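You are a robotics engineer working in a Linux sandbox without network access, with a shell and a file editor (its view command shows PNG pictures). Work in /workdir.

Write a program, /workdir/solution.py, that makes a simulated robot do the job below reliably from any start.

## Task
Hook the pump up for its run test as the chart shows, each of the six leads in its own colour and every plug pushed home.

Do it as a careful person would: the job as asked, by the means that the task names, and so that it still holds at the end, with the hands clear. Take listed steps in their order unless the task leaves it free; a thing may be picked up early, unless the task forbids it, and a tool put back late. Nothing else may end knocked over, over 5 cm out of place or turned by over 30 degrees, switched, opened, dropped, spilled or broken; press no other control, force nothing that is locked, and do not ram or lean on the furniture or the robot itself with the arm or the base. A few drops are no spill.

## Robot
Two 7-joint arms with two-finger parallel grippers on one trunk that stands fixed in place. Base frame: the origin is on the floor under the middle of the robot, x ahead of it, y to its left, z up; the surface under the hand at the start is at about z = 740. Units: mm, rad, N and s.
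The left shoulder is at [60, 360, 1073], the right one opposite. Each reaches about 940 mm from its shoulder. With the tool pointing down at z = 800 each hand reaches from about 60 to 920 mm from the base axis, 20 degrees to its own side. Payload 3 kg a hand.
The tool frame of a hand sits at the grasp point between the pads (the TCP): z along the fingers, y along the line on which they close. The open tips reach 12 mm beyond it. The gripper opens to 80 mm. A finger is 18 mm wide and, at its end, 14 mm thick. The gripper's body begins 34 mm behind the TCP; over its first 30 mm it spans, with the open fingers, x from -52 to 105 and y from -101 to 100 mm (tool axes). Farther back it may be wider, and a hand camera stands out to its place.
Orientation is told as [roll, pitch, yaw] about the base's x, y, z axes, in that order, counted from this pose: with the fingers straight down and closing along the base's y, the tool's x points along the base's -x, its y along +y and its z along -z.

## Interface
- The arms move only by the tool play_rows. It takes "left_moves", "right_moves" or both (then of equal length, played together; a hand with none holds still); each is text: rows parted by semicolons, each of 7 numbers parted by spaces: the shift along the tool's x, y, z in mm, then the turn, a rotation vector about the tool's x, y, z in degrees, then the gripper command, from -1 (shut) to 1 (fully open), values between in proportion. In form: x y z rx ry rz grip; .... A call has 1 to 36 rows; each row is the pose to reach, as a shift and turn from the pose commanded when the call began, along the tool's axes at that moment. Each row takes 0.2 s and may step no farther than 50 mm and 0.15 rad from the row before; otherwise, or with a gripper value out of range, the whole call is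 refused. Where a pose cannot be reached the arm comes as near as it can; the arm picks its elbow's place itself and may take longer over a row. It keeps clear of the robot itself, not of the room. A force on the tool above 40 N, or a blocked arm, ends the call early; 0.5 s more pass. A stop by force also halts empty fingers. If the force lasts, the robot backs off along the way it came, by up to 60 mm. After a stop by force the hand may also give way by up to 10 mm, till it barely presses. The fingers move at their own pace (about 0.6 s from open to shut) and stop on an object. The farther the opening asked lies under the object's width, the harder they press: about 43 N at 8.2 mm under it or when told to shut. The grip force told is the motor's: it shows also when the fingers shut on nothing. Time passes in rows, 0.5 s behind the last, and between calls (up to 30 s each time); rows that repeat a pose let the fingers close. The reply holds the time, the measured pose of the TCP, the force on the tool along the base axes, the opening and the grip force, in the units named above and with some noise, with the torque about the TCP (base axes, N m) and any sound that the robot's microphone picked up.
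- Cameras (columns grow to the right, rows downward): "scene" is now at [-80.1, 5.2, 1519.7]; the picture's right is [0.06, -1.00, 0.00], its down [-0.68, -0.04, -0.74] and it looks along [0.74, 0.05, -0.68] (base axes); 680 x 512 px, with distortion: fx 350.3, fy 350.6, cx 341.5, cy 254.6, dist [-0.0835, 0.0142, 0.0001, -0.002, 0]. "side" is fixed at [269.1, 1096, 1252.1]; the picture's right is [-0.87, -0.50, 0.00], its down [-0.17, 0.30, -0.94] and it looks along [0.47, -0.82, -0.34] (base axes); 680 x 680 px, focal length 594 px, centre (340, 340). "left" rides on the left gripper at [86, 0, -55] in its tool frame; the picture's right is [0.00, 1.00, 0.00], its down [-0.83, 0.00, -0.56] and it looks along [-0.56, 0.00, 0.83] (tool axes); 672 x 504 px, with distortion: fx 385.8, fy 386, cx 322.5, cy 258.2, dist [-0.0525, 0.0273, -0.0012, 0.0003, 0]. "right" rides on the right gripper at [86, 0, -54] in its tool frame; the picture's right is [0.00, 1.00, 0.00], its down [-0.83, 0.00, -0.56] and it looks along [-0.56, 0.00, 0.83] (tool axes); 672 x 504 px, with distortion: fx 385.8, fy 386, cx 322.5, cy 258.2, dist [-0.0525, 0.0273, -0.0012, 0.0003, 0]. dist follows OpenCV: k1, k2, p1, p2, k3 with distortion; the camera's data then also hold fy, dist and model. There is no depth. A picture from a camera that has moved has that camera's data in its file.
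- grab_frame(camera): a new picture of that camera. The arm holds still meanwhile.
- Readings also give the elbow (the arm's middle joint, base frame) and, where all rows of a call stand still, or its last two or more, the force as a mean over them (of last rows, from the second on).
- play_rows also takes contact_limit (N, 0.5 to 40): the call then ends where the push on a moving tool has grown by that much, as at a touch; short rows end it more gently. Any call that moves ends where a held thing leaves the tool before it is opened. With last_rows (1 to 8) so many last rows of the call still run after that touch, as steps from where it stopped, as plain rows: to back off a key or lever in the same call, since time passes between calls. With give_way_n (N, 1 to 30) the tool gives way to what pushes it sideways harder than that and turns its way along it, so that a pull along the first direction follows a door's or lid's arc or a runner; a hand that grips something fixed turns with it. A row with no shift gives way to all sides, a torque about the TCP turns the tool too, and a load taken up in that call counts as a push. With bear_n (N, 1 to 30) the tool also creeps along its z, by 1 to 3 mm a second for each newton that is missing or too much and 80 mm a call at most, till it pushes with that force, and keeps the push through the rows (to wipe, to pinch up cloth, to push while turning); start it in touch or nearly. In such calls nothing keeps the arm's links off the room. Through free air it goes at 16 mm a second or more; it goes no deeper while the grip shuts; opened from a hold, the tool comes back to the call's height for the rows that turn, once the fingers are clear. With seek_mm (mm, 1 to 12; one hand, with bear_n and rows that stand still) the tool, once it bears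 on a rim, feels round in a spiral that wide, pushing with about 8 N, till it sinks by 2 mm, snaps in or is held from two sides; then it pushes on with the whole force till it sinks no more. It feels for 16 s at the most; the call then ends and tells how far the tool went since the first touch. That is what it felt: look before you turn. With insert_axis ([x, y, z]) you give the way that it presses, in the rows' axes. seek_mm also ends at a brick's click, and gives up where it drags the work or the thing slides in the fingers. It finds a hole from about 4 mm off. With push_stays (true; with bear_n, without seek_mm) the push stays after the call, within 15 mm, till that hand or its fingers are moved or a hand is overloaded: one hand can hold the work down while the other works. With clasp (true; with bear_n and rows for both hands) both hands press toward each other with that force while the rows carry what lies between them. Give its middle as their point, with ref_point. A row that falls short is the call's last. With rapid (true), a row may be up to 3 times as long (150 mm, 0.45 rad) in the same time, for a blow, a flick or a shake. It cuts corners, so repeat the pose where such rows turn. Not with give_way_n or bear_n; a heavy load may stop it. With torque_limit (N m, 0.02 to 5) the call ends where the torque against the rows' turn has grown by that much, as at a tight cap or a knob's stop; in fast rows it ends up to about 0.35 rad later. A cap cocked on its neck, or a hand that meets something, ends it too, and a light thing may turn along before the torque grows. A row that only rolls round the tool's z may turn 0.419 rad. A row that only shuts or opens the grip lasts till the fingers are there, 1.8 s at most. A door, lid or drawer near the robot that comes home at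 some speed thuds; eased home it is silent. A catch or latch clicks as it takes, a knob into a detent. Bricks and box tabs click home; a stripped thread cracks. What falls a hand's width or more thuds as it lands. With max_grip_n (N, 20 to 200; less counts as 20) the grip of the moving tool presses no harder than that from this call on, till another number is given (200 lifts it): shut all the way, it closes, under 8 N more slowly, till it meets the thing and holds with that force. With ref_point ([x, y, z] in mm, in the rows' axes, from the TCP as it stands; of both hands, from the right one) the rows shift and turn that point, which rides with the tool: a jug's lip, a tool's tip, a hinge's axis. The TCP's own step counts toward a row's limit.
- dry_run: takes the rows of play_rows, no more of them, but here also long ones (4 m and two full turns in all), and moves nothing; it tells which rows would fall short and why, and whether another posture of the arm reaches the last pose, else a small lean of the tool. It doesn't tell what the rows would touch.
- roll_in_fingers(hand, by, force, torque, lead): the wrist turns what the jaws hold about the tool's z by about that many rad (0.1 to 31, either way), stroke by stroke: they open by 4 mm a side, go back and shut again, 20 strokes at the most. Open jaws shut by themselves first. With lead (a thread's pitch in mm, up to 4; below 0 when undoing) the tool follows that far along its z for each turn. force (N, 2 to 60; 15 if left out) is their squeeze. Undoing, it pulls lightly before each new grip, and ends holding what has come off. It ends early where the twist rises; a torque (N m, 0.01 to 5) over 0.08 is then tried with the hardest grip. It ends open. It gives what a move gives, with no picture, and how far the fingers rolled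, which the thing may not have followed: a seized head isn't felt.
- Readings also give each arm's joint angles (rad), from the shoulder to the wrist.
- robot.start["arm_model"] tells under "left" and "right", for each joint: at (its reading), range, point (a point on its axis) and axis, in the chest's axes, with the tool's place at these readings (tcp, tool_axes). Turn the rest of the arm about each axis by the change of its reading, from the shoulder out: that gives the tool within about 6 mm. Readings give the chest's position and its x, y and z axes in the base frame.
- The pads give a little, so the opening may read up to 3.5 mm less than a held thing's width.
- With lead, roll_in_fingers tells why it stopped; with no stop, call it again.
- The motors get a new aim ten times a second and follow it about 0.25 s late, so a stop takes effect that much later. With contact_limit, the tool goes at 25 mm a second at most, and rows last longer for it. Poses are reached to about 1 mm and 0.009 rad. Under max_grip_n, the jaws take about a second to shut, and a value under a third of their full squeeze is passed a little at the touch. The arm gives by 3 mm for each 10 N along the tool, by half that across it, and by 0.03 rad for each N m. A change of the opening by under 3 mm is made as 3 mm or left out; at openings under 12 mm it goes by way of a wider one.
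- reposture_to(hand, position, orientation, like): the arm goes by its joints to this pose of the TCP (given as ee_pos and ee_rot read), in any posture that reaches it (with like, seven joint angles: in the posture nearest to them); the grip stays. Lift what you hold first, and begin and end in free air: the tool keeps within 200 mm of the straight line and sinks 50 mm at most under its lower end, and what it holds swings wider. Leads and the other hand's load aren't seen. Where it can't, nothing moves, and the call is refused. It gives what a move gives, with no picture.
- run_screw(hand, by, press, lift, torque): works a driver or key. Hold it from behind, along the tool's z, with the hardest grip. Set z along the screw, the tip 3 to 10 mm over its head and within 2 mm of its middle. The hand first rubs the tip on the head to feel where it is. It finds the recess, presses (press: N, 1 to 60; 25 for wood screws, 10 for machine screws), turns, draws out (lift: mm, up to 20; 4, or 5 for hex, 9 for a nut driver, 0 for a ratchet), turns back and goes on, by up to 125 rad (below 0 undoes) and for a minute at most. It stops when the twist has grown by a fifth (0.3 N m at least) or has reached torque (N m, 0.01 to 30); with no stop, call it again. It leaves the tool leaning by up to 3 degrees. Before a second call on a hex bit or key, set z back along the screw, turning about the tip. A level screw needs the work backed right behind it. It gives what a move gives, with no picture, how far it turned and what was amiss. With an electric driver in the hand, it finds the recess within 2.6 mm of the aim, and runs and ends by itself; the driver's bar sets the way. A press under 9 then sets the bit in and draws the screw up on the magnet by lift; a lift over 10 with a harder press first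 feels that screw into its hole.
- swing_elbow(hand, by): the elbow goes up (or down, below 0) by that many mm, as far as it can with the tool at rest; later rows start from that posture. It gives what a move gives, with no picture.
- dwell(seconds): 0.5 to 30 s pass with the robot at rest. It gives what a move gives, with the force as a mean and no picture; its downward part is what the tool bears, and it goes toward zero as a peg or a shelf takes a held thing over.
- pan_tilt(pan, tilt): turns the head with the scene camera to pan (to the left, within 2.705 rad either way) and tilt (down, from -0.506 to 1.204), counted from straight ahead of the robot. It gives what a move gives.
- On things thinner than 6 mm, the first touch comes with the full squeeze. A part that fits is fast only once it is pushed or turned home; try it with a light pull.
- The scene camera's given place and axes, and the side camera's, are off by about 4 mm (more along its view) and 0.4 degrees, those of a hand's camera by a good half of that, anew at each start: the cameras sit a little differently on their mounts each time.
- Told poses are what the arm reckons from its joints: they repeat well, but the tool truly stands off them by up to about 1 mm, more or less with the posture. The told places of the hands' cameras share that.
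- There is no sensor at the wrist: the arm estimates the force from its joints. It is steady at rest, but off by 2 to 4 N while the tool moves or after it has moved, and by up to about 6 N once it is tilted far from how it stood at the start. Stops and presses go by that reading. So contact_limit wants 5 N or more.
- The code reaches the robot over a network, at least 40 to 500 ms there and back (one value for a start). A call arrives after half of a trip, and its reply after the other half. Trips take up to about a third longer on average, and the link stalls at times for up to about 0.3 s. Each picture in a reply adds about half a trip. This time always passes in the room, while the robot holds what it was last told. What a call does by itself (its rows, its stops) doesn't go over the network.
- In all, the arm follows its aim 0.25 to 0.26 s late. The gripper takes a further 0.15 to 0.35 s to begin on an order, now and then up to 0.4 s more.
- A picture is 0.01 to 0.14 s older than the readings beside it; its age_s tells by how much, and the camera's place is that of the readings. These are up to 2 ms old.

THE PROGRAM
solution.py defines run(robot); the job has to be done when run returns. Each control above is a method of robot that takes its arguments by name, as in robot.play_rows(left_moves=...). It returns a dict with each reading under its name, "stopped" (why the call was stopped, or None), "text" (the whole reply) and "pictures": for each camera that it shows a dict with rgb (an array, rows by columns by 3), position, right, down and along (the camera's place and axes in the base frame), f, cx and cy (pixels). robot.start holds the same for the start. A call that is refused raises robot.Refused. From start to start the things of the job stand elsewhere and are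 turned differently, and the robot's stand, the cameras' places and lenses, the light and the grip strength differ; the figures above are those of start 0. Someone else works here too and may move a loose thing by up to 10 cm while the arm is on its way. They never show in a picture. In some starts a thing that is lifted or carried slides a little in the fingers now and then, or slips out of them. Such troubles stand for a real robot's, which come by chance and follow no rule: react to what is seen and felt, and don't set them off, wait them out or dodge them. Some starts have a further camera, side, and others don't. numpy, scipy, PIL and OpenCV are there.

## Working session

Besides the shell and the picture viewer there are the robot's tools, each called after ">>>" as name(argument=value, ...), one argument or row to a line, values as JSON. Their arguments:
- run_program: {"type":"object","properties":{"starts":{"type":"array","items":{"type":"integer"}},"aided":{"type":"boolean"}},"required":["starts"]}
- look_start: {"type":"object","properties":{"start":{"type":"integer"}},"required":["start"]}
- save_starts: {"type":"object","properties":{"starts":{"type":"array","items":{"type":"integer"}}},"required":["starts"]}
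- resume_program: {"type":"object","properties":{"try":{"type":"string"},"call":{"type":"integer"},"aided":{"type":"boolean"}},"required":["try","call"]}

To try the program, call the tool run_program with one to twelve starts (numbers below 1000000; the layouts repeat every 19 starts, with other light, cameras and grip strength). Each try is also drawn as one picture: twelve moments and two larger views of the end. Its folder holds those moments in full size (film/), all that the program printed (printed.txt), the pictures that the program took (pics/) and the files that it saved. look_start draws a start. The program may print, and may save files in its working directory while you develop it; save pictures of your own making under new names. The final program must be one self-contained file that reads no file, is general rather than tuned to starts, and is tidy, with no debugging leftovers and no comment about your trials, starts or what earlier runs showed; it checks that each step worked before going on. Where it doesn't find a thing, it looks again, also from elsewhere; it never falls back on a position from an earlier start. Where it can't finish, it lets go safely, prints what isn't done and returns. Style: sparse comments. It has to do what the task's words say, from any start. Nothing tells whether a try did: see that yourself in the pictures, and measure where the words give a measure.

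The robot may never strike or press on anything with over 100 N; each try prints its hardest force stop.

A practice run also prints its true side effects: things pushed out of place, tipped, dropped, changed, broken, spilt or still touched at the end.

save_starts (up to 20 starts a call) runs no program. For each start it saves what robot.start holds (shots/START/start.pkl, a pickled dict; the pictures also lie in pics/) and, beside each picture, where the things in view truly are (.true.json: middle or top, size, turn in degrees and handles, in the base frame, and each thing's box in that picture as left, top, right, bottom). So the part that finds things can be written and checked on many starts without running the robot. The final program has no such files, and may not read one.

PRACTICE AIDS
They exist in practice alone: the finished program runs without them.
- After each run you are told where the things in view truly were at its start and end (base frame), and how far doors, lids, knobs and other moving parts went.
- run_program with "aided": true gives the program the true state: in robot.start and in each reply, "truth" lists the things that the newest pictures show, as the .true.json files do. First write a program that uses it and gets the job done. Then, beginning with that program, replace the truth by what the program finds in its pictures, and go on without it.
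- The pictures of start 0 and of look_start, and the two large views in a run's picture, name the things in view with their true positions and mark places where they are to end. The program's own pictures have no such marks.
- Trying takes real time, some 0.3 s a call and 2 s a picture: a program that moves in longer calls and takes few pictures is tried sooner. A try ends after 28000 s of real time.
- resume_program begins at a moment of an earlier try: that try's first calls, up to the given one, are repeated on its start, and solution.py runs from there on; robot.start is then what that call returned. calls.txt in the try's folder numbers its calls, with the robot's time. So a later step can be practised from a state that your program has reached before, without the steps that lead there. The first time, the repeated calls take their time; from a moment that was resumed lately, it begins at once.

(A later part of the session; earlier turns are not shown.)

```bash
cd /workdir; cat src/g_job.py
```

```text
# ---------------------------------------------------------------- the job

MOST_STEPS, MOST_TRIES = 80, 6
TUG = 90  # mm that a plug is dragged by its lead's other end


def plugging_grips(socket):
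    return TESTER_GRIPS if socket.startswith("tester") else PLUGGING_GRIPS


def way_up(grip, plug, tool):
    return [tool.moved(shift) for shift in grip.shifts_up(plug)]


def way_to_socket(lifted, socket):
    """From over a plug's place along the boxes and down to where the camera sees both plug and socket."""
    mouth, (low, high, _) = mouth_of(socket), box_of(socket)
    showing = Pose(mouth + (-100, np.copysign(57, (low + high) / 2 - mouth[1]), 22), tool_axes(0, pitch_of(lifted)))
    return [Pose(vec(min(lifted.p[0], CARRY_X), lifted.p[1], CARRY_Z), lifted.R),
            Pose(vec(CARRY_X, showing.p[1], CARRY_Z), showing.R), showing]


class Job:
    def __init__(self, robot):
        self.arms = Arms(robot)
        _ARMS.append(self.arms)  #dev
        self.plugged = {}  # socket: whether its plug is known to be home
        self.tries, self.misses = Counter(), Counter()
        self.leash = {}  # socket: how far from its other end a plug got before a cord held it back
        self.busy = None

    # ------------------------------------------------------------ looking

    def post(self, arm, x, y, pitch):
        """A pose for looking at the bench, y mm to the arm's own side of the rig's middle, or as near as it reaches."""
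        y = max(y, 20 - arm.side * self.arms.frame.p[1])
        return camera_over(x, y * arm.side, 350, pitch)

    def views_from(self, poses):
        for arm in poses:
            arm.opening = 80
        for tries_left in (3, 2, 1, 0):
            stopped = self.arms.move({arm: [Pose(vec(*arm.aim.p[:2], max(arm.aim.p[2], 170)), arm.aim.R), pose]
                                      for arm, pose in poses.items()}) or ""
            twisted = [arm for arm, pose in poses.items() if arm.twisted or stopped == FELL_SHORT and not arm.is_at(pose)]
            if not (tries_left and (stopped or twisted)):
                break
            for arm in poses:
                if f"({arm.name} hand)" in stopped:
                    note("CLEAR", arm.name, arm.pose)  #dev
                    arm.come_clear()
                elif arm in twisted:
                    note("UNTWIST", arm.name, arm.pose, arm.reading("joint angles"))  #dev
                    arm.untwist()
        return [arm.look() for arm in poses]

    def set_up(self):
        arms, start = self.arms, self.arms.readings
        uncalibrated = [arm for arm in arms if not arm.calibrate(start)]
        views = [arm.look(start) for arm in arms]
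        rig = find_rig(views, BENCH_Z)
        for shift in (0, 200, -200):
            if rig is None:
                views = self.views_from({arm: camera_over(420, 230 * arm.side + shift, BENCH_Z + 370, 0) for arm in arms})
                rig = find_rig(views, BENCH_Z)
        if rig is None:
            raise Setback("the sockets are nowhere to be seen")
        on_the_bench = vec(4, 4, 0.01, 0.01, 0.01, 0.4)
        arms.work_in(fit_rig(views, rig, SOCKETS, on_the_bench, (8, 4, 2))[0])
        for x in -345, -400, -290:
            front_views = self.views_from({arm: self.post(arm, x, 250, 0) for arm in arms})
            self.edge = find_front_edge(front_views)
            if self.edge:
                break
        else:
            raise Setback("the bench's front edge is nowhere to be seen")
        for arm in uncalibrated:
            arm.calibrate()
        self.posts = {arm: self.post(arm, -190, 235, -15) for arm in arms}
        views = self.views_from(self.posts)
        self.fixtures = find_fixtures(front_views + views)
        arms.work_in(fit_rig(views, ORIGIN, SOCKETS, on_the_bench, (5, 3, 2))[0])
        note("frame", arms.frame, "edge", self.edge, keep("setup", views=front_views, fixtures=self.fixtures))  #dev

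    def look_over(self):
        """Finds the loose plugs, from further poses too if some are missing or cords may hang where the pictures meet."""
        outer = {arm: self.post(arm, -250, 420, -8) for arm in self.arms}
        middle = max(self.arms, key=lambda arm: arm.side * self.arms.frame.p[1])
        views = []
        for poses in self.posts, outer, {middle: camera_over(-190, 0, 385, -15)}:
            views += self.views_from(poses)
            self.survey_from(views)
            found = len(self.room.plugs) + len(self.plugged) == len(SOCKETS)
            if found and not any(abs(SOCKETS[socket]) < 50 and abs(plug.pose.p[1]) < 100
                                 for socket in self.plugged for plug in self.plugs):
                break
        note("survey", keep("survey", views=views, plugged=dict(self.plugged), edge=self.edge, fixtures=self.fixtures, tries=dict(self.tries)), sum(p.seen for p in self.plugs), "loose", len(self.plugged), "in", len(views), "views", [a.reading("joint angles")[:3:2] for a in self.arms])  #dev

    def survey_from(self, views):
        survey = Survey(views, self.fixtures, self.edge, self.plugged)
        self.plugs = survey.loose_plugs()
        self.room = Room(survey, [plug for plug in self.plugs if plug.seen], self.plugged, self.fixtures)

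    def plan_grips(self):
        """Finds the plugs that could be plugged in from where they lie, and the hand for each."""
        for plug in self.room.plugs:
            grips, yaw = plugging_grips(plug.socket), heading(plug.pose.R[:, 0])
            if 103 < abs(yaw) < 145:
                grips = grips + [SkewGrip(-np.sign(yaw) * min(abs(yaw) - 95, 25), *grips[0][1:])]
            for grip, crowded in self.room.fitting_grips(plug, grips):
                plug.arm = self.hand_to_plug_in(grip, plug.pose, plug.socket)
                if plug.arm:
                    plug.grip, plug.crowded = grip, crowded
                    break

    def inspect(self):
        """Looks closely at the plugs in their sockets; returns the mouths and depths of those to press again."""
        doubtful = {}
        for low, high, _ in BOXES:
            sockets = [socket for socket, y in SOCKETS.items() if low < y < high]
            for x, z, pitch in ((-128, 205, -6), (-170, 240, 0)):
                pose = camera_over(x, (low + high) / 2, z, pitch)
                way = [pose.moved((-30, 0, 60)), pose]
                arm = self.hand_for(way, pose.p[1])
                if arm:
                    self.start_with(arm, way, 80)
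                    doubtful.update(self.judge(arm.look(), sockets))
                    arm.go(way[0])
                    break
        return doubtful

    def judge(self, view, sockets):
        rig, _ = fit_rig([view], ORIGIN, sockets, vec(1.5, 1.5, 1.5, 0.01, 0.01, 0.2), (5, 3, 2), self.plugged)
        note("inspect", keep("inspect", view=view, rig=rig), rig, _)  #dev
        for socket in set(sockets) & set(self.plugged):
            colour, mouth, mendings = COLOUR_OF[socket], rig.at(mouth_of(socket)), self.tries["mend", socket]
            depth, share = depth_in_socket(view, colour, mouth)
            note("  look", socket, depth, share, self.plugged[socket])  #dev
            shows = share > (0.33 if colour == "black" else 0.4)
            if shows:
                self.plugged[socket] = depth > PROUD and (self.plugged[socket] or mendings > 0)
            if not (shows and self.plugged[socket]) and mendings < (1 if self.plugged[socket] else 5):
                yield socket, (mouth, min(depth, HOME_DEPTH) if shows else HOME_DEPTH)

    # ------------------------------------------------------------ choosing

    def reaches(self, arm, way):
        in_range = all(arm.side * self.arms.frame.at(pose.p)[1] > -260 for pose in way)
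        return in_range and self.room.passable(arm.rows_along(way, 25, 10)) and arm.can_go(way)

    def hand_for(self, way, y):
        """The hand that can go this way, by preference the one on the side of y."""
        arms = sorted(self.arms, key=lambda arm: -arm.side * self.arms.frame.at((0, y, 0))[1])
        return next((arm for arm in arms if self.reaches(arm, way)), None)

    def hand_to_plug_in(self, grip, pose, socket):
        tool = grip.on(pose)
        up = way_up(grip, pose, tool)
        way = way_to_socket(up[-1], socket)
        at_socket = Pose(mouth_of(socket) + (-30, 0, 30), way[-1].R)
        return self.hand_for([*hover_over(tool), tool, *up, *way, at_socket], (tool.p[1] + at_socket.p[1]) / 2)

    def make_way(self, arm, way):
        """Takes the other hand aside if this way would come close to it."""
        idle = self.arms.other(arm)
        if min(idle.side * (idle.aim.p[1] - pose.p[1]) for pose in way) < 370:
            idle.go(idle.rest)

    def start_with(self, arm, way, opening, later=()):
        self.busy, arm.opening = arm, opening
        self.make_way(arm, [*way, *later])
        arm.go(way[0])
        arm.go(*way[1:], step=25)

    def place_cost(self, socket, heights, places, ahead):
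        """How ill these places and directions suit a plug that waits to go into this socket."""
        own_y, socket_y = (self.arms.frame.at(points)[..., 1] for points in (places, mouth_of(socket)))
        reached = [(side * socket_y > -140) & (side * own_y > np.where(side * ahead[:, 1] > 0, -20, -140))
                   for side in HANDS.values()]
        return (self.room.crowding(heights, places, ahead) + 5 * ~np.any(reached, 0)
                + 0.06 * np.maximum(self.edge + 50 - places[:, 0], 0) + 1.2 * exposure(places))

    def parking_costs(self, plug, heights, places, yaws, tug):
        here, ahead, twin = plug.pose.p, toward(yaws), plug.twin
        moved, turn = np.linalg.norm(places - here, axis=1), np.abs(wrap(yaws - heading(plug.pose.R[:, 0])))
        span = np.linalg.norm((places - plug.other_end)[:, :2], axis=1)
        reach = self.leash.get(plug.socket, CORD_LENGTH + 20 - 50 * plug.anchored)
        drag = np.maximum(span - reach, 0)
        slack = np.maximum(min(np.linalg.norm(here - plug.other_end), reach - 10) - span, 0)
        cost = (self.place_cost(plug.socket, heights, places, ahead) + self.room.overlaying(plug, places, ahead)
                + 0.002 * moved + 0.008 * turn + 3 * ((moved < 40) & (turn < 30))
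                + 6 * (np.sum(ahead * (places - plug.other_end), 1) < 0) + (slack / 55) ** 2
                + 0.05 * np.maximum(self.edge + 10 - (places - 110 * ahead)[:, 0], 0))
        if tug:
            return np.where(drag > TUG / 2, cost + 0.1 * np.abs(drag - TUG), np.inf)
        if not (twin and twin.seen):
            return cost + (1 if plug.anchored else 0.05) * drag
        dragged = twin.pose.p + drag[:, None] * unit(places - plug.other_end)
        return cost + 0.006 * drag + (drag / 100) ** 2 + 2 * exposure(dragged)

    def parking_places(self, plug, heights, tug=False):
        """Poses in which the plug would lie ready to be plugged in, best first."""
        spots = grid(np.arange(self.edge + 28, CARRY_X + 3, 6), np.arange(-564, 565, 12), BODY_FLAT)
        places, yaws = np.tile(spots, (4, 1)), np.repeat((84, -84, 55, -55), len(spots))
        cost = self.parking_costs(plug, heights, places, yaws, tug)
        for _ in range(12):
            best = np.argmin(cost)
            if np.isinf(cost[best]):
                return
            place = Pose(places[best], turned(yaws[best]))
            grips = self.room.grips_for(place, plugging_grips(plug.socket), heights, ON_A_CORD)
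            note("   park", place, cost[best], len(grips))  #dev
            if grips and (tug or self.hand_to_plug_in(grips[0], place, plug.socket)):
                yield place
            cost[(np.linalg.norm(places - place.p, axis=1) < 30) & (yaws == yaws[best])] = np.inf

    def steps_for(self, plug):
        """What could be done with this plug, each with its rank: the lowest goes first."""
        tugs = 2 * self.tries["tug", plug.socket]
        if not plug.seen:
            rank = 0 if plug.hanging else 9.5 if plug.anchored else 14
            return [(rank, self.lift_out), (-1 if plug.anchored else 4, self.fish_up), (rank + 3 + tugs, self.tug),
                    (rank + 5, self.haul_out)]
        twin, burden = plug.twin, self.room.survey.burden(plug)
        rank = 10 - 2 * exposure(plug.pose.p) + 1.5 * burden
        steps = []
        if plug.grip:
            course, drag = plug.foreseen()
            rank += 2 * self.room.harm(plug, course) + 0.6 * plug.crowded
            if twin:
                rank += 2 * (exposure(twin.pose.p + drag) - exposure(twin.pose.p)) + (np.linalg.norm(drag) / 150) ** 2
                rank += not twin.seen
            steps.append((rank, self.plug_in))
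        rank = 1 + plug.pose.p[0] / 100 + 0.4 * burden if plug.near_boxes else rank + (2.6 if plug.grip else 1.5)
        rank = -0.2 if plug.pose.p[0] < self.edge + 12 else rank
        return steps + [(rank, self.relay), (rank + 2, self.relay_over_cords), (rank + 3 + tugs, self.tug),
                        (rank + 3.5, self.lift_out), (rank + 9, self.relay_through_cords), (rank + 12, self.haul_out)]

    def choices(self):
        steps = [(rank + 2.1 * self.tries[action.__name__, plug.socket], action, plug)
                 for plug in self.plugs for rank, action in self.steps_for(plug)]
        return sorted(steps, key=lambda step: step[0])

    # ------------------------------------------------------------ the steps: each returns False if it can't begin

    def take(self, arm, plug, grip, among_cords):
        """Grips the plug that the hand hovers over; returns its pose in the hand."""
        pose = plug.pose
        for highest in 2.6, 4.6, np.inf:
            pose = self.locate(arm, plug, pose)
            tool = next((tool for tool in (grip.fitted_to(pose).on(pose), grip.on(pose)) if self.room.passable([tool])),
                        Pose(grip.on(pose).p, grip.on(plug.pose).R))
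            rest = arm.touch_down(tool, grip.overtravel)
            note("touch", rest, tool)  #dev
            if rest < highest or isinstance(grip, EndGrip) or self.room.intrusion(self.room.tall, tool, PARTED):
                break
            part_cords(arm, grip, tool)
        if rest > 9:
            raise Setback("the fingers didn't get down to the plug")
        if among_cords and rest < 2.2 and isinstance(grip, SideGrip):
            arm.go(tool.moved((0, 0, 2.8)))
        arm.set_fingers(0, max_grip_n=grip.squeeze)
        note("took", grip, "rest", rest, "z", arm.pose.p[2] - tool.p[2], "gap", arm.gap, "above" * among_cords)  #dev
        if not holds(arm, grip):
            raise Setback("the fingers didn't close on the plug")
        return arm.pose.inverse().then(pose.swung(tool.p, np.radians(grip.turn - square(grip).turn) * UP))

    def locate(self, arm, plug, expected):
        """The plug's pose from close by. Glare may spoil that picture, so at each second miss it is felt for instead."""
        pose = look_closely(arm.look(), plug.colour, expected)
        self.tries["look", plug.socket] += pose is None
        if pose is None and self.tries["look", plug.socket] % 2:
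            raise Setback("the plug isn't where it was seen")
        return pose or expected

    def plug_in(self, plug):
        arm, grip, tool, mouth = plug.arm, plug.grip, plug.grip.on(plug.pose), mouth_of(plug.socket)
        way = way_to_socket(way_up(grip, plug.pose, tool)[-1], plug.socket)
        note("PLUG IN", plug.colour, plug.socket, arm.name, plug.pose, grip, "crowded" * plug.crowded)  #dev
        self.start_with(arm, hover_over(tool), grip.opening, [way[-1], Pose(mouth, way[-1].R)])
        held = self.take(arm, plug, grip, plug.crowded)
        taken = arm.aim
        arm.go(*way_up(grip, plug.pose, taken), *way, step=CARRY_STEP)
        view = arm.look()
        rig, share = fit_rig([view], ORIGIN, [plug.socket], vec(0.01, 2, 2, 0.01, 0.01, 0.01), (8, 4, 2))
        mouth = rig.at(mouth) if share > 0.55 else mouth
        note("mouth", mouth - mouth_of(plug.socket), share, "F", arm.force)  #dev
        seen = plug.colour != "black" and see_in_hand(arm, view, plug.colour, held, True)
        if sits_well(seen or held) and self.insert(arm, plug.socket, seen or held, mouth, bool(seen)):
            return True
        arm.go(way[1], step=CARRY_STEP)
        back = [way[0], taken]
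        if plug.crowded or taken.p[2] > tool.p[2] + 2.6:
            targets = map(square(grip).on, self.parking_places(plug, self.room.heights(plug, plug.colour)))
            ways = ([target.moved((0, 0, 70)), target] for target in targets)
            back = next((way for way in ways if self.reaches(arm, way)), back)
            note("PARK", back[1])  #dev
        self.make_way(arm, back)
        arm.go(back[0], step=CARRY_STEP)
        put_down(arm, back[1], grip.opening)
        raise Setback("the plug sat badly in the fingers")

    def insert(self, arm, socket, held, mouth, confirmed=False):
        """Puts the held plug into its socket and lets go, or else backs off with it; tells which."""
        colour = COLOUR_OF[socket]
        black = colour == "black"
        arm.go(lined_up(held, mouth, -45).moved((0, 0, 18)), lined_up(held, mouth, -12).moved((0, 0, 12)), step=12)
        for attempt, (dy, dz) in enumerate(((0, 0), (0, 0), (0, -1.8), (0, 1.8), (1.8, 0), (-1.8, 0))):
            aim = mouth + (0, dy, dz)
            arm.go(lined_up(held, aim, -8), step=20)
            view = look_without_background(arm) if black else arm.look()
            seen = see_in_hand(arm, view, colour, held, not confirmed or attempt > 0 or arm.gap < 11.4)
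            if sits_well(seen):
                held = seen
            elif seen if black else attempt:
                break
            allowed = depth_allowed(held, socket)
            if allowed < 6:
                break
            arm.go(lined_up(held, aim, -3), step=20)
            push = Push(arm, held, aim)
            note("tip", arm.pose.then(held).at((PIN_TIP, 0, 0)) - aim, "allowed", allowed, "pitch", pitch_of(arm.pose))  #dev
            if push.start(min(allowed, 10.5)):
                self.plugged[socket] = False
                self.plugged[socket] = push.finish() if allowed > HOME_DEPTH else self.arms.snapped
                depth = min(push.depth, HOME_DEPTH - 2)
                push.let_go()
                if not self.plugged[socket]:
                    self.press(arm, socket, aim, depth)
                back_away(arm)
                note("DONE", socket, self.plugged.get(socket))  #dev
                return True
            arm.go(lined_up(held, aim, -6), step=20)
        arm.go(arm.aim.moved((-20, 0, 20)), step=12)
        return False

    def press(self, arm, socket, mouth, depth):
        push = grip_in_socket(arm, mouth, depth)
        if push is None:
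            del self.plugged[socket]
            return
        self.plugged[socket] |= push.finish()
        push.let_go()

    def replug(self, arm, socket, mouth, depth):
        """For a plug that stands proud though it was pressed: a cord may be caught behind its shoulder."""
        push = grip_in_socket(arm, mouth, depth)
        del self.plugged[socket]
        if push:
            pull_and_shed(arm)
            if not self.insert(arm, socket, push.held, mouth):
                raise Setback("the plug didn't go back in")

    def mend(self, socket, mouth, depth):
        way = [Pose(mouth + offset, tool_axes(0, 38)) for offset in ((-75, 0, 110), (depth - 45, 0, 28))]
        self.tries["mend", socket] += 1
        arm = self.hand_for(way, mouth[1])
        if arm:
            note("PRESS", socket, depth, self.tries["mend", socket])  #dev
            self.start_with(arm, way, SIDE_OPENING)
            if self.tries["mend", socket] % 2 == 0 and depth < PROUD:
                self.replug(arm, socket, mouth, depth)
            else:
                self.press(arm, socket, mouth, depth)
                back_away(arm)

    def carrying_grips(self, plug, allowed):
        """One grip of each kind and direction that has room and is in reach; after each miss another comes first."""
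        grips = {}
        ends_free = allowed > CLEAR or not self.room.ends_crossed(plug)
        for kind in TOP_GRIPS, SKEW_GRIPS, END_GRIPS * ends_free, CORD_GRIPS * (allowed == CLEAR):
            heights = self.room.heights(plug, plug.colour if kind == CORD_GRIPS else None)
            fitting = self.room.grips_for(plug.pose, kind, heights, allowed)
            for grip in sorted(fitting, key=lambda grip: abs(wrap(heading(plug.pose.R[:, 0]) + square(grip).turn))):
                grips.setdefault((type(grip), square(grip).turn), grip)
        tools = {grip: grip.on(plug.pose) for grip in grips.values()}
        grips = [grip for grip, tool in tools.items() if self.hand_for([*hover_over(tool), tool], tool.p[1])]
        first = self.misses[plug.socket] % max(len(grips), 1)
        return grips[first:] + grips[:first]

    def relay(self, plug, allowed=CLEAR, tug=False):
        """Carries a plug that can't be plugged in from where it lies to where it can."""
        grips, heights = self.carrying_grips(plug, allowed), self.room.heights(plug, plug.colour)
        for place in self.parking_places(plug, heights, tug) if grips else ():
            for grip in grips:
                tool, target = grip.on(plug.pose), square(grip).on(place)
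                carry = [*way_up(grip, plug.pose, tool), target.moved((0, 0, 65))]
                fits = self.room.grips_for(place, [square(grip)], heights, ON_A_CORD)
                arm = fits and self.hand_for([*hover_over(tool), tool, *carry, target], tool.p[1])
                if arm:
                    note("RELAY", "tug" * tug, plug.colour, arm.name, plug.pose, "to", place, grip)  #dev
                    self.carry(arm, plug, grip, target, allowed > CLEAR)
                    return True
        return False

    def carry(self, arm, plug, grip, target, among_cords):
        self.start_with(arm, hover_over(grip.on(plug.pose)), grip.opening, [target])
        self.take(arm, plug, grip, among_cords)
        way = [*way_up(grip, plug.pose, arm.aim), target.moved((0, 0, 65))]
        if not plug.anchored:
            arm.go(*way, step=CARRY_STEP)
        elif arm.move(*way, step=CARRY_STEP, contact_limit=20) and holds(arm, grip):
            self.leash[plug.socket] = np.linalg.norm(arm.pose.p - plug.other_end) - 20
            raise Setback("a cord went taut")
        if not holds(arm, grip):
            raise Setback("the plug slipped out")
        put_down(arm, target, grip.opening)

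    def relay_over_cords(self, plug):
        return self.relay(plug, ON_A_CORD)

    def relay_through_cords(self, plug):
        return self.relay(plug, THROUGH_CORDS)

    def tug(self, plug):
        """Drags a plug that no grip fits out of its place by the other end of its lead."""
        return bool(plug.twin and plug.twin.seen and not plug.hanging) and self.relay(plug.twin, tug=True)

    def haul_out(self, plug):
        return self.lift_out(plug, CORD_LENGTH)

    def lift_out(self, plug, within=110):
        """Lifts a plug that is hidden, hemmed in or off the bench by its cord, and lays it down in the open."""
        pinches = list(islice(self.room.pinches(plug, within), 8))
        places = list(islice(self.parking_places(plug, self.room.heights(plug, plug.colour)), 4)) if pinches else []
        for along, tool in pinches:
            for place in places:
                way = way_by_cord(plug, along, tool, place)
                arm = self.hand_for([*hover_over(tool), tool, *way], tool.p[1])
                if arm:
                    note("LIFT", plug.colour, arm.name, "pinch", tool, along, "of", len(plug.course), "+", plug.unseen_cord, "to", place, "via", *way[1:])  #dev
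                    self.start_with(arm, hover_over(tool), CordGrip.opening, way)
                    take_cord(arm, plug.colour, tool)
                    carry_by_cord(arm, way)
                    return True
        return False

    def fish_up(self, plug):
        """The same for a plug that hangs far below the bench's edge: its cord is pinched from the front."""
        depths, y = [depth for depth in (150, 120, 90) if depth < plug.unseen_cord - 80], plug.pose.p[1]
        above, *posts = (camera_over(self.edge - 200, y + aside, z, 15) for aside, z in ((0, 230), (55, 20), (-55, 20)))
        arm = plug.hanging and depths and self.hand_for([above, *posts], y)
        if not arm:
            return False
        self.start_with(arm, [above], 80, posts)
        views = []
        for post in posts:
            arm.go(post)
            views.append(arm.look())
        arm.go(above)
        spots = [dangling_cord(views, plug.colour, vec(self.edge - 20, y, -depth)) for depth in depths]
        places = list(islice(self.parking_places(plug, self.room.heights(plug, plug.colour)), 4))
        for tool in (Pose(spot - (3, 0, 0), tool_axes(0, 52)) for spot in spots if spot is not None):
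            approach = [above, tool.moved((-60, 0, 20)), tool]
            for place in places:
                way = way_by_cord(plug, len(plug.course) + 20 - round(tool.p[2]), tool, place)
                arm = self.hand_for(approach + way, place.p[1])
                if arm:
                    note("FISH", plug.colour, arm.name, tool, "to", place, "via", *way[1:])  #dev
                    self.start_with(arm, approach, PARTED, way)
                    pinch(arm)
                    carry_by_cord(arm, way)
                    return True
        raise Setback("the hanging cord is out of sight or reach")

    # ------------------------------------------------------------ the whole

    def let_go(self):
        """Lowers what the busy hand may hold, opens it and lifts it clear."""
        arm = self.busy
        if arm is None:
            return
        arm.aim = arm.pose
        if arm.opening == 0:
            in_socket = arm.pose.p[0] > -42 and 30 < arm.pose.p[2] < 62 and arm.gap < 15
            if arm.gap > 1 and arm.pose.p[2] > 30 and not in_socket:
                over = vec(np.clip(arm.aim.p[0], self.edge + 60, CARRY_X), *arm.aim.p[1:])
                arm.move(Pose(over, arm.aim.R), Pose(vec(*over[:2], 34), arm.aim.R), step=15, contact_limit=14)
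                arm.move(arm.aim.moved((0, 0, -16)), step=2, contact_limit=5)
            arm.set_fingers(max(arm.gap + 9, SIDE_OPENING))
        arm.come_clear()

    def step(self):
        """Does the next thing that needs doing; tells whether there was one."""
        self.look_over()
        self.plan_grips()
        for _, action, plug in self.choices():
            key = action.__name__, plug.socket
            if self.tries[key] < MOST_TRIES:
                self.tries[key] += 1
                try:
                    if action(plug):
                        return True
                except Setback:
                    self.misses[plug.socket] += 1
                    raise
                self.tries[key] -= 1
        doubtful = self.inspect()
        for socket, (mouth, depth) in doubtful.items():
            self.mend(socket, mouth, depth)
        return bool(doubtful)

    def work(self):
        self.set_up()
        for _ in range(MOST_STEPS):
            try:
                if not self.step():
                    break
            except (Setback, self.arms.robot.Refused) as setback:
                print("Trying anew:", setback)
                note("SETBACK", setback)  #dev
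                self.let_go()
            self.busy = None
        for arm in self.arms:
            arm.opening = 80
        self.arms.move({arm: [post] for arm, post in self.posts.items()})


def run(robot):
    robot = Spy(robot)  #dev
    job = Job(robot)
    try:
        job.work()
    except (Setback, robot.Refused) as setback:
        print("Stopped:", setback)
    undone = [f"{COLOUR_OF[socket]} plug in {socket}" for socket in SOCKETS if not job.plugged.get(socket)]
    print("Not done: " + ", ".join(undone) if undone else "All six leads are plugged home.")
```

>>> resume_program(
  try="021_start10",
  call=459,
)

```text
start 10: the program ran to its end; ended at 914 s after 118 calls; force stops 1, the hardest at 60 N; side effects: none; picture: runs/030_start10/film.png
truly, at the start (base frame, mm): red test lead middle [744.0, -126.0, 743.0]; red test plug middle [774.0, 152.0, 746.0], turned -6.0 degrees; red test plug middle [714.0, -404.0, 746.0], turned 174.0 degrees; blue test lead middle [740.0, -43.0, 746.0]; blue test plug middle [736.0, 235.0, 746.0], turned -173.0 degrees; blue test plug middle [738.0, -321.0, 746.0], turned 7.0 degrees; green test lead middle [593.0, 83.0, 743.0]; green test plug middle [580.0, 362.0, 746.0], turned 3.0 degrees; green test plug middle [608.0, -196.0, 746.0], turned -177.0 degrees; yellow test lead middle [576.0, -53.0, 743.0]; yellow test plug middle [540.0, 221.0, 746.0], turned 22.0 degrees; yellow test plug middle [576.0, -332.0, 746.0], turned 179.0 degrees; white test lead middle [718.0, 91.0, 743.0]; white test plug middle [685.0, 369.0, 746.0], turned 9.0 degrees; white test plug middle [733.0, -187.0, 747.0], turned 178.0 degrees; black test lead middle [627.0, -103.0, 743.0]
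truly, at the end (base frame, mm): red test lead middle [679.0, 10.0, 757.0]; red test plug middle [774.0, 190.0, 782.0], turned -91.0 degrees; red test plug middle [774.0, -114.0, 782.0], turned -89.0 degrees; blue test lead middle [650.0, 2.0, 759.0]; blue test plug middle [774.0, 152.0, 782.0], turned -90.0 degrees; blue test plug middle [774.0, -152.0, 782.0], turned 91.0 degrees; green test lead middle [673.0, -62.0, 765.0]; green test plug middle [774.0, 114.0, 782.0], turned -90.0 degrees; green test plug middle [774.0, -266.0, 782.0], turned 39.0 degrees; yellow test lead middle [677.0, 199.0, 769.0]; yellow test plug middle [774.0, 266.0, 782.0], turned 87.0 degrees; yellow test plug middle [774.0, 19.0, 782.0], turned -90.0 degrees; white test lead middle [683.0, -33.0, 763.0]; white test plug middle [774.0, -19.0, 782.0], turned -90.0 degrees; white test plug middle [774.0, -190.0, 782.0], turned -90.0 degrees; black test lead middle [706.0, -1.0, 764.0]
Trying anew: the cord isn't where it was seen
All six leads are plugged home.
```

```bash
cd /workdir; ./lg.sh 030_start10 220 | head -70; cat lg.sh; cat fn.sh
```

```text
[699s c1] UNTWIST right [-121.6, -233.4, 276.0][179.9, 14.8, -179.7] [1.093, 0.819, -1.241, 1.566, 0.724, 1.587, -0.234]
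[793s c51]    STOP stopped in row 5 (left hand): the force on the tool passed its limit at 60 N
[797s c51] CLEAR left [-142.1, 291.6, 256.9][179.9, 12.2, 179.3]
[811s c57] UNTWIST left [-173.2, 420.5, 283.9][-179.8, 8.1, -179.9] [-1.086, 0.29, 1.051, 1.969, -0.274, 1.185, 0.089]
[821s c69] LIFT yellow left pinch [-152.9, 150.3, 12.0][-60.3, -0.0, 180.0] 169 of 195 + 100.00 to [-179.0, 324.0][84.0] via [-143.5, 139.3, 51.2][-60.3, -0.0, 180.0] [-117.7, 109.3, 147.3][-60.3, -0.0, 180.0] [-103.1, 1
[834s c73] SETBACK the cord isn't where it was seen
[848s c78] PLUG IN yellow tester AUX left [-179.0, 244.0][-131.1] (0, 33, 11) 
[882s c95] DONE tester AUX True
[885s c96] UNTWIST left [-121.1, 235.2, 274.7][-179.7, 14.8, 179.7] [0.93, 0.616, -0.944, 1.585, 0.49, 1.47, -0.106]
#!/bin/sh
# lg.sh RUN  -> main events
grep -E "RELAY|PLUG IN|LIFT|DONE|SETBACK|STOP|PRESS|UNTWIST|CLEAR|heard" runs/$1/log.txt | sed -E 's/, -?0\.0, -?0\.0\]/]/g; s/, 6\.0\]/]/g; s/(EndGrip|SideGrip)\(/(/; s/(turn|pitch|offset|back)=//g; s/np.float64//g; s/ \(the readings.*//; s/; the commanded.*//' | cut -c1-${2:-150}
f () 
{ 
    awk -v a=$2 -v b=$3 '{t=substr($1,2)+0} t>=a&&t<=b' runs/$1/log.txt | grep -v -E "park|seen|survey" | sed -E 's/, -?0\.0, -?0\.0\]/]/g; s/(turn|pitch|offset|back)=//g' | cut -c1-${4:-170}
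}
```

View /workdir/runs/030_start10/film.png

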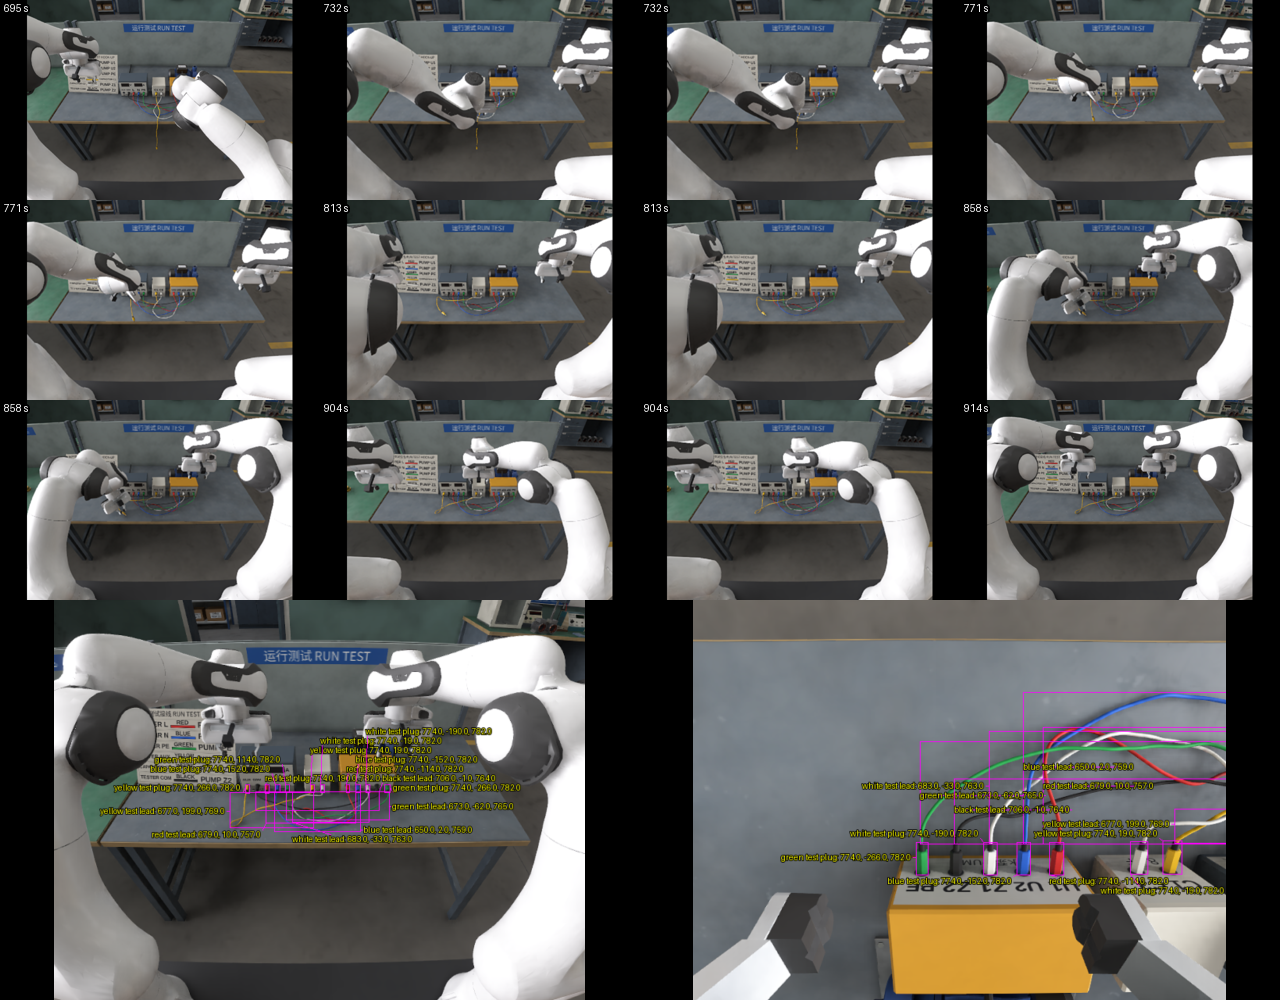

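```bash
cd /workdir; cat src/f_hands.py
```

```text
# ---------------------------------------------------------------- handling a plug

CARRY_X, CARRY_Z, CARRY_STEP = -118.0, 92.0, 18
HOME_DEPTH = PIN_TIP - BODY_HALF - 0.5
PROUD = HOME_DEPTH - 1.4
ARM_STIFFNESS, ARM_STIFFNESS_ACROSS = 3.2, 6.0  # N/mm
ROCKING = [(0, pitch, yaw) for pitch, yaw in ((2, 0), (3.5, 0), (0, 0), (-3.5, 0), (0, 0), (0, 2), (0, -2), (0, 0), (0, 0))]


def hover_over(tool):
    return [tool.moved((-15, 0, 165)), tool.moved((-12, 0, 50))]


def look_closely(view, colour, expected):
    """The pose of the plug that the hand hovers over, or None."""
    offsets = (0, 0, 0, 0), (4, 0, 0, 0), (-4, 0, 0, 0), (0, 0, 3, 0), (0, 0, 2, np.radians(30))
    guesses = [expected.nudged(vec(*offset, 0, 0)) for offset in offsets]
    pose, share = best_fit(view, colour, guesses, vec(2, 2, 1.3, 6, 3, 3), (12, 6, 3, 2))
    if share < 0.45:
        guesses = [expected.nudged(vec(0, aside, 0, 0, 0, turn)) for aside in (-8, 0, 8) for turn in (-0.2, 0.2)]
        if colour != "black":
            tip, (ahead, across, _) = expected.at((PIN_TIP, 0, 0)), expected.R.T
            guesses += [expected.swung(tip, np.radians(tilt) * across).moved(shift * ahead - 4 * UP)
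                        for tilt in (18, 28, 38) for shift in (-6, 0, 6)]
        wider, wider_share = best_fit(view, colour, guesses, vec(3, 3, 2, 10, 5, 6), (14, 7, 3, 2))
        if wider_share - 0.1 > share:
            pose, share = wider, wider_share - 0.1
    note("close", keep("close", view=view, pose=pose, colour=colour, expected=expected), pose, share, expected.local(pose.p))  #dev
    return pose if share > (0.4 if colour == "black" else 0.45) else None


def holds(arm, grip):
    return grip.gaps[0] < arm.gap < grip.gaps[1]


def part_cords(arm, grip, tool):
    """Wipes aside the cords that the fingertips stand on, and hovers again."""
    arm.go(arm.pose.moved((0, 0, -1.2)))
    arm.set_fingers(PARTED)
    arm.go(tool.moved((0, 0, 25)), step=13)
    arm.go(hover_over(tool)[1], opening=grip.opening, step=13)


def pinch(arm):
    arm.set_fingers(0, max_grip_n=CordGrip.squeeze)
    note("pinched", arm.pose, arm.gap)  #dev
    if not holds(arm, CordGrip):
        raise Setback("the fingers didn't close on the cord")


def take_cord(arm, colour, tool):
    """Pinches the cord that the hand hovers over, near this pose."""
    view = arm.look()
    shifts = np.arange(-26, 27)[:, None] * tool.R[:, 1]
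    strip = vec(*tool.p[:2], CORD_RADIUS + 1) + np.arange(-4, 5)[:, None] * np.cross(tool.R[:, 1], UP)
    profile = sample(view.feature(colour), view.project(shifts[:, None] + strip)).mean(1)
    ridge = ndimage.uniform_filter1d(profile - np.median(profile), 3) * (1 - np.linalg.norm(shifts, axis=1) / 40)
    note("cord", keep("cord", view=view, tool=tool, colour=colour), ridge.max(), ridge.argmax() - 26)  #dev
    if ridge.max() < 0.08:
        raise Setback("the cord isn't where it was seen")
    arm.touch_down(tool.moved(shifts[ridge.argmax()]), 4)
    pinch(arm)


def dangling_cord(views, colour, near):
    """Where these pictures show a cord that hangs upright, at the height of this place and near it; or None."""
    places = near + grid(np.arange(-45, 25), np.arange(-90, 91), range(-6, 7, 3)).reshape(-1, 5, 3)
    ridges = [cv2.GaussianBlur(view.feature(colour), (0, 0), 2.5) - cv2.blur(view.feature(colour), (31, 5)) for view in views]
    in_all = np.min([sample(ridge, view.project(places)) for view, ridge in zip(views, ridges)], 0).mean(1)
    note("dangling", keep("dangling", views=views, colour=colour, near=near), places[in_all.argmax(), 2], in_all.max())  #dev
    return places[in_all.argmax(), 2] if in_all.max() > 0.12 else None


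def way_by_cord(plug, along, tool, place):
    """From the pinch on a cord up till its plug dangles, over this place, and down so that the plug lies over."""
    course, clear = plug.course, tool
    tail, leash = len(course) - along + plug.unseen_cord - BOOT_END, along - 10 if plug.anchored else np.inf
    laid = tool_axes(180, -10) if tool.p[2] < 0 else turned(-heading(course[along + 7] - course[along - 7])) @ tool.R
    if plug.hanging:
        clear = Pose(vec(min(course[-1, 0], tool.p[0]) - 28, course[-1, 1], PAD_TIP), tool.R)
    way = [clear.moved(40 * UP), clear.moved((tail + 35) * UP)]
    way += [Pose(place.at((-15 - back * tail, 0, 20 + height * (tail + 15))), place.R @ laid)
            for back, height in ((0, 1), (0.55, 0.62), (0.9, 0))]
    slack = [min(leash - np.linalg.norm(pose.p - plug.other_end), 0) for pose in way]
    return [tool.moved(25 * UP)] + [pose.moved(s * unit(pose.p - plug.other_end)) for pose, s in zip(way, slack)]


def carry_by_cord(arm, way):
    if arm.move(*way, step=15, contact_limit=14):
        raise Setback("the cord didn't follow")
    arm.set_fingers(CordGrip.opening)
    arm.go(arm.aim.moved((0, 0, 90)), step=25)


def put_down(arm, pose, opening):
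    arm.go(pose.moved((0, 0, 35)), step=CARRY_STEP)
    arm.touch_down(pose, 1)
    arm.set_fingers(opening)
    arm.go(arm.aim.moved((0, 0, 25)), arm.aim.moved((-12, 0, 90)))


def look_without_background(arm):
    """The median of pictures from three places, which keeps only what the hand carries."""
    start, pictures = arm.aim, []
    for shift in (-30, 12, 20), (-24, -12, 36), (-4, 0, 9):
        arm.go(start.moved(shift), step=14)
        view = arm.look()
        pictures.append(view.rgb)
    view.rgb = np.median(pictures, 0)
    return view


def see_in_hand(arm, view, colour, held, anew):
    """The pose of the gripped plug in the hand, or None if the picture doesn't show it well."""
    if not holds(arm, SideGrip):
        raise Setback("the plug slipped out")
    pose = view.tool.then(held)
    guesses = [pose]
    if anew:
        across = view.tool.R[:, 1]
        level = turned(heading(across) - 90, np.degrees(np.arcsin(pose.R[2, 0])), 30 if arm.gap < 11.4 else 0)
        pose = Pose(pose.p - across * view.tool.local(pose.p)[1], level)
        pivot = pose.at((-8, 0, 0))
        guesses = [pose.swung(pivot, -np.radians(tilt) * across).moved((0, 0, drop))
                   for drop in (0, -2.5) for tilt in (0, 7, -7, 14)]
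    if colour == "black":
        pose, share = fit_black_from_behind(view, pose)
    else:
        pose, share = best_fit(view, colour, guesses, vec(1, 0.5, 1.2, 4, 4, 1.2), (7, 4, 2, 2))
    note("held", keep("held", view=view, pose=pose, colour=colour), pose, share, "gap", arm.gap, truth_near(arm.arms, colour, pose.p))  #dev
    return view.tool.inverse().then(pose) if share > (0.33 if colour == "black" else 0.42) else None


def sits_well(held):
    return held is not None and 19 < pitch_of(lined_up(held, np.zeros(3), 0)) < 47


def lined_up(held, mouth, depth):
    """The tool pose that has the held plug's pin on the socket's axis, this deep."""
    R = tool_axes(0, 30)
    axis = R @ held.R[:, 0]
    R = turned(0, -np.degrees(np.arcsin(axis[2]))) @ turned(-heading(axis)) @ R
    return Pose(mouth + (depth, 0, 0) - R @ held.at((PIN_TIP, 0, 0)), R)


def pitch_of(tool):
    return np.degrees(np.arcsin(np.clip(-tool.R[2, 0], -1, 1)))


def depth_allowed(held, socket):
    """How deep the pin can go before the hand itself would meet the box."""
    points = lined_up(held, mouth_of(socket), 0).at(np.vstack([hand_points(14), fingertip_points(14)]))
    return -points[points[:, 2] < box_of(socket)[2] + 2, 0].max() - 1.5


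def depth_in_socket(view, colour, mouth):
    """How deep the picture shows a plug in this socket, and how well it bears that out."""
    guesses = [Pose(mouth + (depth - PIN_TIP, 0, 0), turned(0, 0, roll)) for depth in (HOME_DEPTH, 11, 6) for roll in (0, 30)]
    pose, share = best_fit(view, colour, guesses, vec(2.5, 1, 0.2, 10, 1, 2), (5, 3, 2))
    return pose.at((PIN_TIP, 0, 0))[0] - mouth[0], share


class Push:
    """Pushing a held plug into its socket."""

    def __init__(self, arm, held, mouth):
        self.arm, self.held, self.mouth = arm, held, mouth
        self.free_force = arm.force[0]
        arm.arms.snapped = False

    @property
    def depth(self):
        return self.arm.pose.then(self.held).at((PIN_TIP, 0, 0))[0] - self.mouth[0]

    @property
    def force(self):
        return self.free_force - self.arm.force[0]

    def to(self, depth, limit):
        self.arm.move(self.arm.aim.moved((depth - self.depth - max(self.force, 0) / ARM_STIFFNESS, 0, 0)),
                      step=1.6, contact_limit=limit)
        note("push", depth, limit, "->", self.depth, "F", self.force, "snap", self.arm.arms.snapped)  #dev

    def bear(self, force, turns=((0, 0, 0),) * 9, **options):
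        """Bears on the plug with this force, turning it about the socket's mouth by these angles."""
        start = self.arm.aim
        self.arm.move(*(start.swung(self.mouth, turn) for turn in np.radians(turns)),
                      bear_n=force, insert_axis=start.R[0].tolist(), **options)
        note("bear", force, options, "->", self.depth, "F", self.force, self.arm.force, "snap", self.arm.arms.snapped)  #dev

    def start(self, depth):
        """Gets the pin into the hole; tells whether it is in."""
        self.to(depth, 9)
        if 1 < self.depth < depth - 4:
            self.bear(9, ROCKING)
        return self.depth > 4.5

    def finish(self):
        """Pushes the plug home, harder and harder till it snaps in or slides in the fingers."""
        self.to(HOME_DEPTH + 5, 30)
        for force in (14, 22, 30):
            if not self.arm.arms.snapped and self.force < force - 3 and self.depth < HOME_DEPTH + 2.5:
                self.bear(force, give_way_n=2)
        if not self.arm.arms.snapped and self.depth < HOME_DEPTH - 2:
            self.ease(14)
            self.bear(20, ROCKING)
        return self.arm.arms.snapped

    def ease(self, force):
        if self.force > force:
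            self.arm.arms.play({self.arm: [self.arm.aim.moved(((force - self.force) / ARM_STIFFNESS, 0, 0))]}, 45)

    def let_go(self):
        self.ease(5)
        self.arm.set_fingers(SIDE_OPENING)
        self.arm.aim = self.arm.pose


def grip_in_socket(arm, mouth, depth):
    """Takes a deep grip on a plug in its socket, ready for a push; None if there is no plug."""
    plug = Pose(mouth + (depth - PIN_TIP, 0, 0), np.eye(3))
    tool = Pose(plug.p + (-5.5, 0, 3), tool_axes(0, 38))
    arm.go(tool.moved((-3, 0, 7)), tool, opening=SIDE_OPENING, step=15)
    push, free = Push(arm, arm.pose.inverse().then(plug), mouth), arm.force
    arm.set_fingers(0, max_grip_n=SideGrip.squeeze)
    note("regrip", depth, arm.gap, arm.force - free)  #dev
    if not holds(arm, SideGrip):
        push.let_go()
        return None
    arm.go(arm.aim.moved(np.clip((arm.force - free) * (0, 1, 1) / ARM_STIFFNESS_ACROSS, -3, 3)))
    return push


def pull_and_shed(arm):
    """Draws the gripped plug out and tips it, so that a cord that was caught on its pin slides off."""
    arm.go(arm.aim.moved((-24, 0, 0)), step=2)
    drawn = arm.aim.moved((-40, 0, 8))
    arm.go(drawn, Pose(drawn.p, tool_axes(0, -5)), Pose(drawn.p + (-15, 0, 45), tool_axes(0, -5)),
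           drawn.moved((-15, 0, 45)), step=12)


def back_away(arm):
    arm.go(arm.aim.moved((-8, 0, 14)), arm.aim.moved((-35, 0, 70)), step=25)
```

```bash
cd /workdir; . ./fn.sh; f 030_start10 700 835 330; sed -n 45,60p runs/030_start10/calls.txt | cut -c1-260
```

```text
[715s c14] frame [785.3, -0.2, 738.5][-0.2] edge -243.00
[739s c31] dangling 2 [-267.0, 13.7, -150.0] 0.85
[739s c31] dangling 3 [-267.0, 13.7, -120.0] 0.96
[739s c31] dangling 4 [-266.0, 13.7, -90.0] 1.03
[739s c36]    dry: left hand would fall short: row 3, 8 (row 3: the arm would meet the robot's body; short by 10.0 mm and 0.017 rad; another posture of the arm reaches t
[739s c37]    dry: left hand would fall short: row 3, 8 (row 3: the arm would meet the robot's body; short by 10.0 mm and 0.017 rad; another posture of the arm reaches t
[739s c38]    dry: left hand would fall short: row 3, 8 (row 3: the arm would meet the robot's body; short by 10.0 mm and 0.017 rad; another posture of the arm reaches t
[739s c39]    dry: left hand would fall short: row 3, 8 (row 3: the arm would meet the robot's body; short by 10.0 mm and 0.017 rad; another posture of the arm reaches t
[739s c40] FISH yellow left [-270.0, 13.7, -120.0][180.0, -52.0, 180.0] to [-191.0, 324.0, 6.0][84.0] via [-298.0, 4.8, 52.0][180.0, -52.0, 180.0] [-298.0, 4.8, 238.0][180.0, -52.0, 180.0] [-172.1, 270.1, 206.5][84.0, 10.0, 180.0] [-203.5, 204.6, 153.7][84.0, 10.0, 180.0] [-210.5, 138.1, 26.0][84.0, 10.0, 180.0]
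[750s c43] pinched [-269.8, 13.9, -119.9][179.9, -51.8, 179.9] 2.90
[793s c51]    STOP stopped in row 5 (left hand): the force on the tool passed its limit at 60 N (the readings are from after the stop); the commanded pose is now the measured one
[797s c51] CLEAR left [-142.1, 291.6, 256.9][179.9, 12.2, 179.3]
[811s c57] UNTWIST left [-173.2, 420.5, 283.9][-179.8, 8.1, -179.9] [-1.086, 0.29, 1.051, 1.969, -0.274, 1.185, 0.089]
[821s c69] LIFT yellow left pinch [-152.9, 150.3, 12.0][-60.3, -0.0, 180.0] 169 of 195 + 100.00 to [-179.0, 324.0, 6.0][84.0] via [-143.5, 139.3, 51.2][-60.3, -0.0, 180.0] [-117.7, 109.3, 147.3][-60.3, -0.0, 180.0] [-103.1, 149.2, 108.0][-96.0, -0.0, -180.0] [-127.6, 141.9, 92.0][-96.0, -0.0, -180.0] [-151.0, 132.3, 30.5][-96.0,
[834s c73] cord 6 0.00 -15
45 53.0 s play_rows
46 55.8 s play_rows
47 56.9 s play_rows
48 58.2 s play_rows
49 60.5 s play_rows
50 61.9 s play_rows
51 63.3 s play_rows
52 66.0 s play_rows
53 66.2 s grab_frame
54 66.5 s grab_frame
55 67.8 s dry_run
56 68.1 s dry_run
57 68.3 s dry_run
58 70.5 s play_rows
59 72.2 s play_rows
60 72.4 s grab_frame
```

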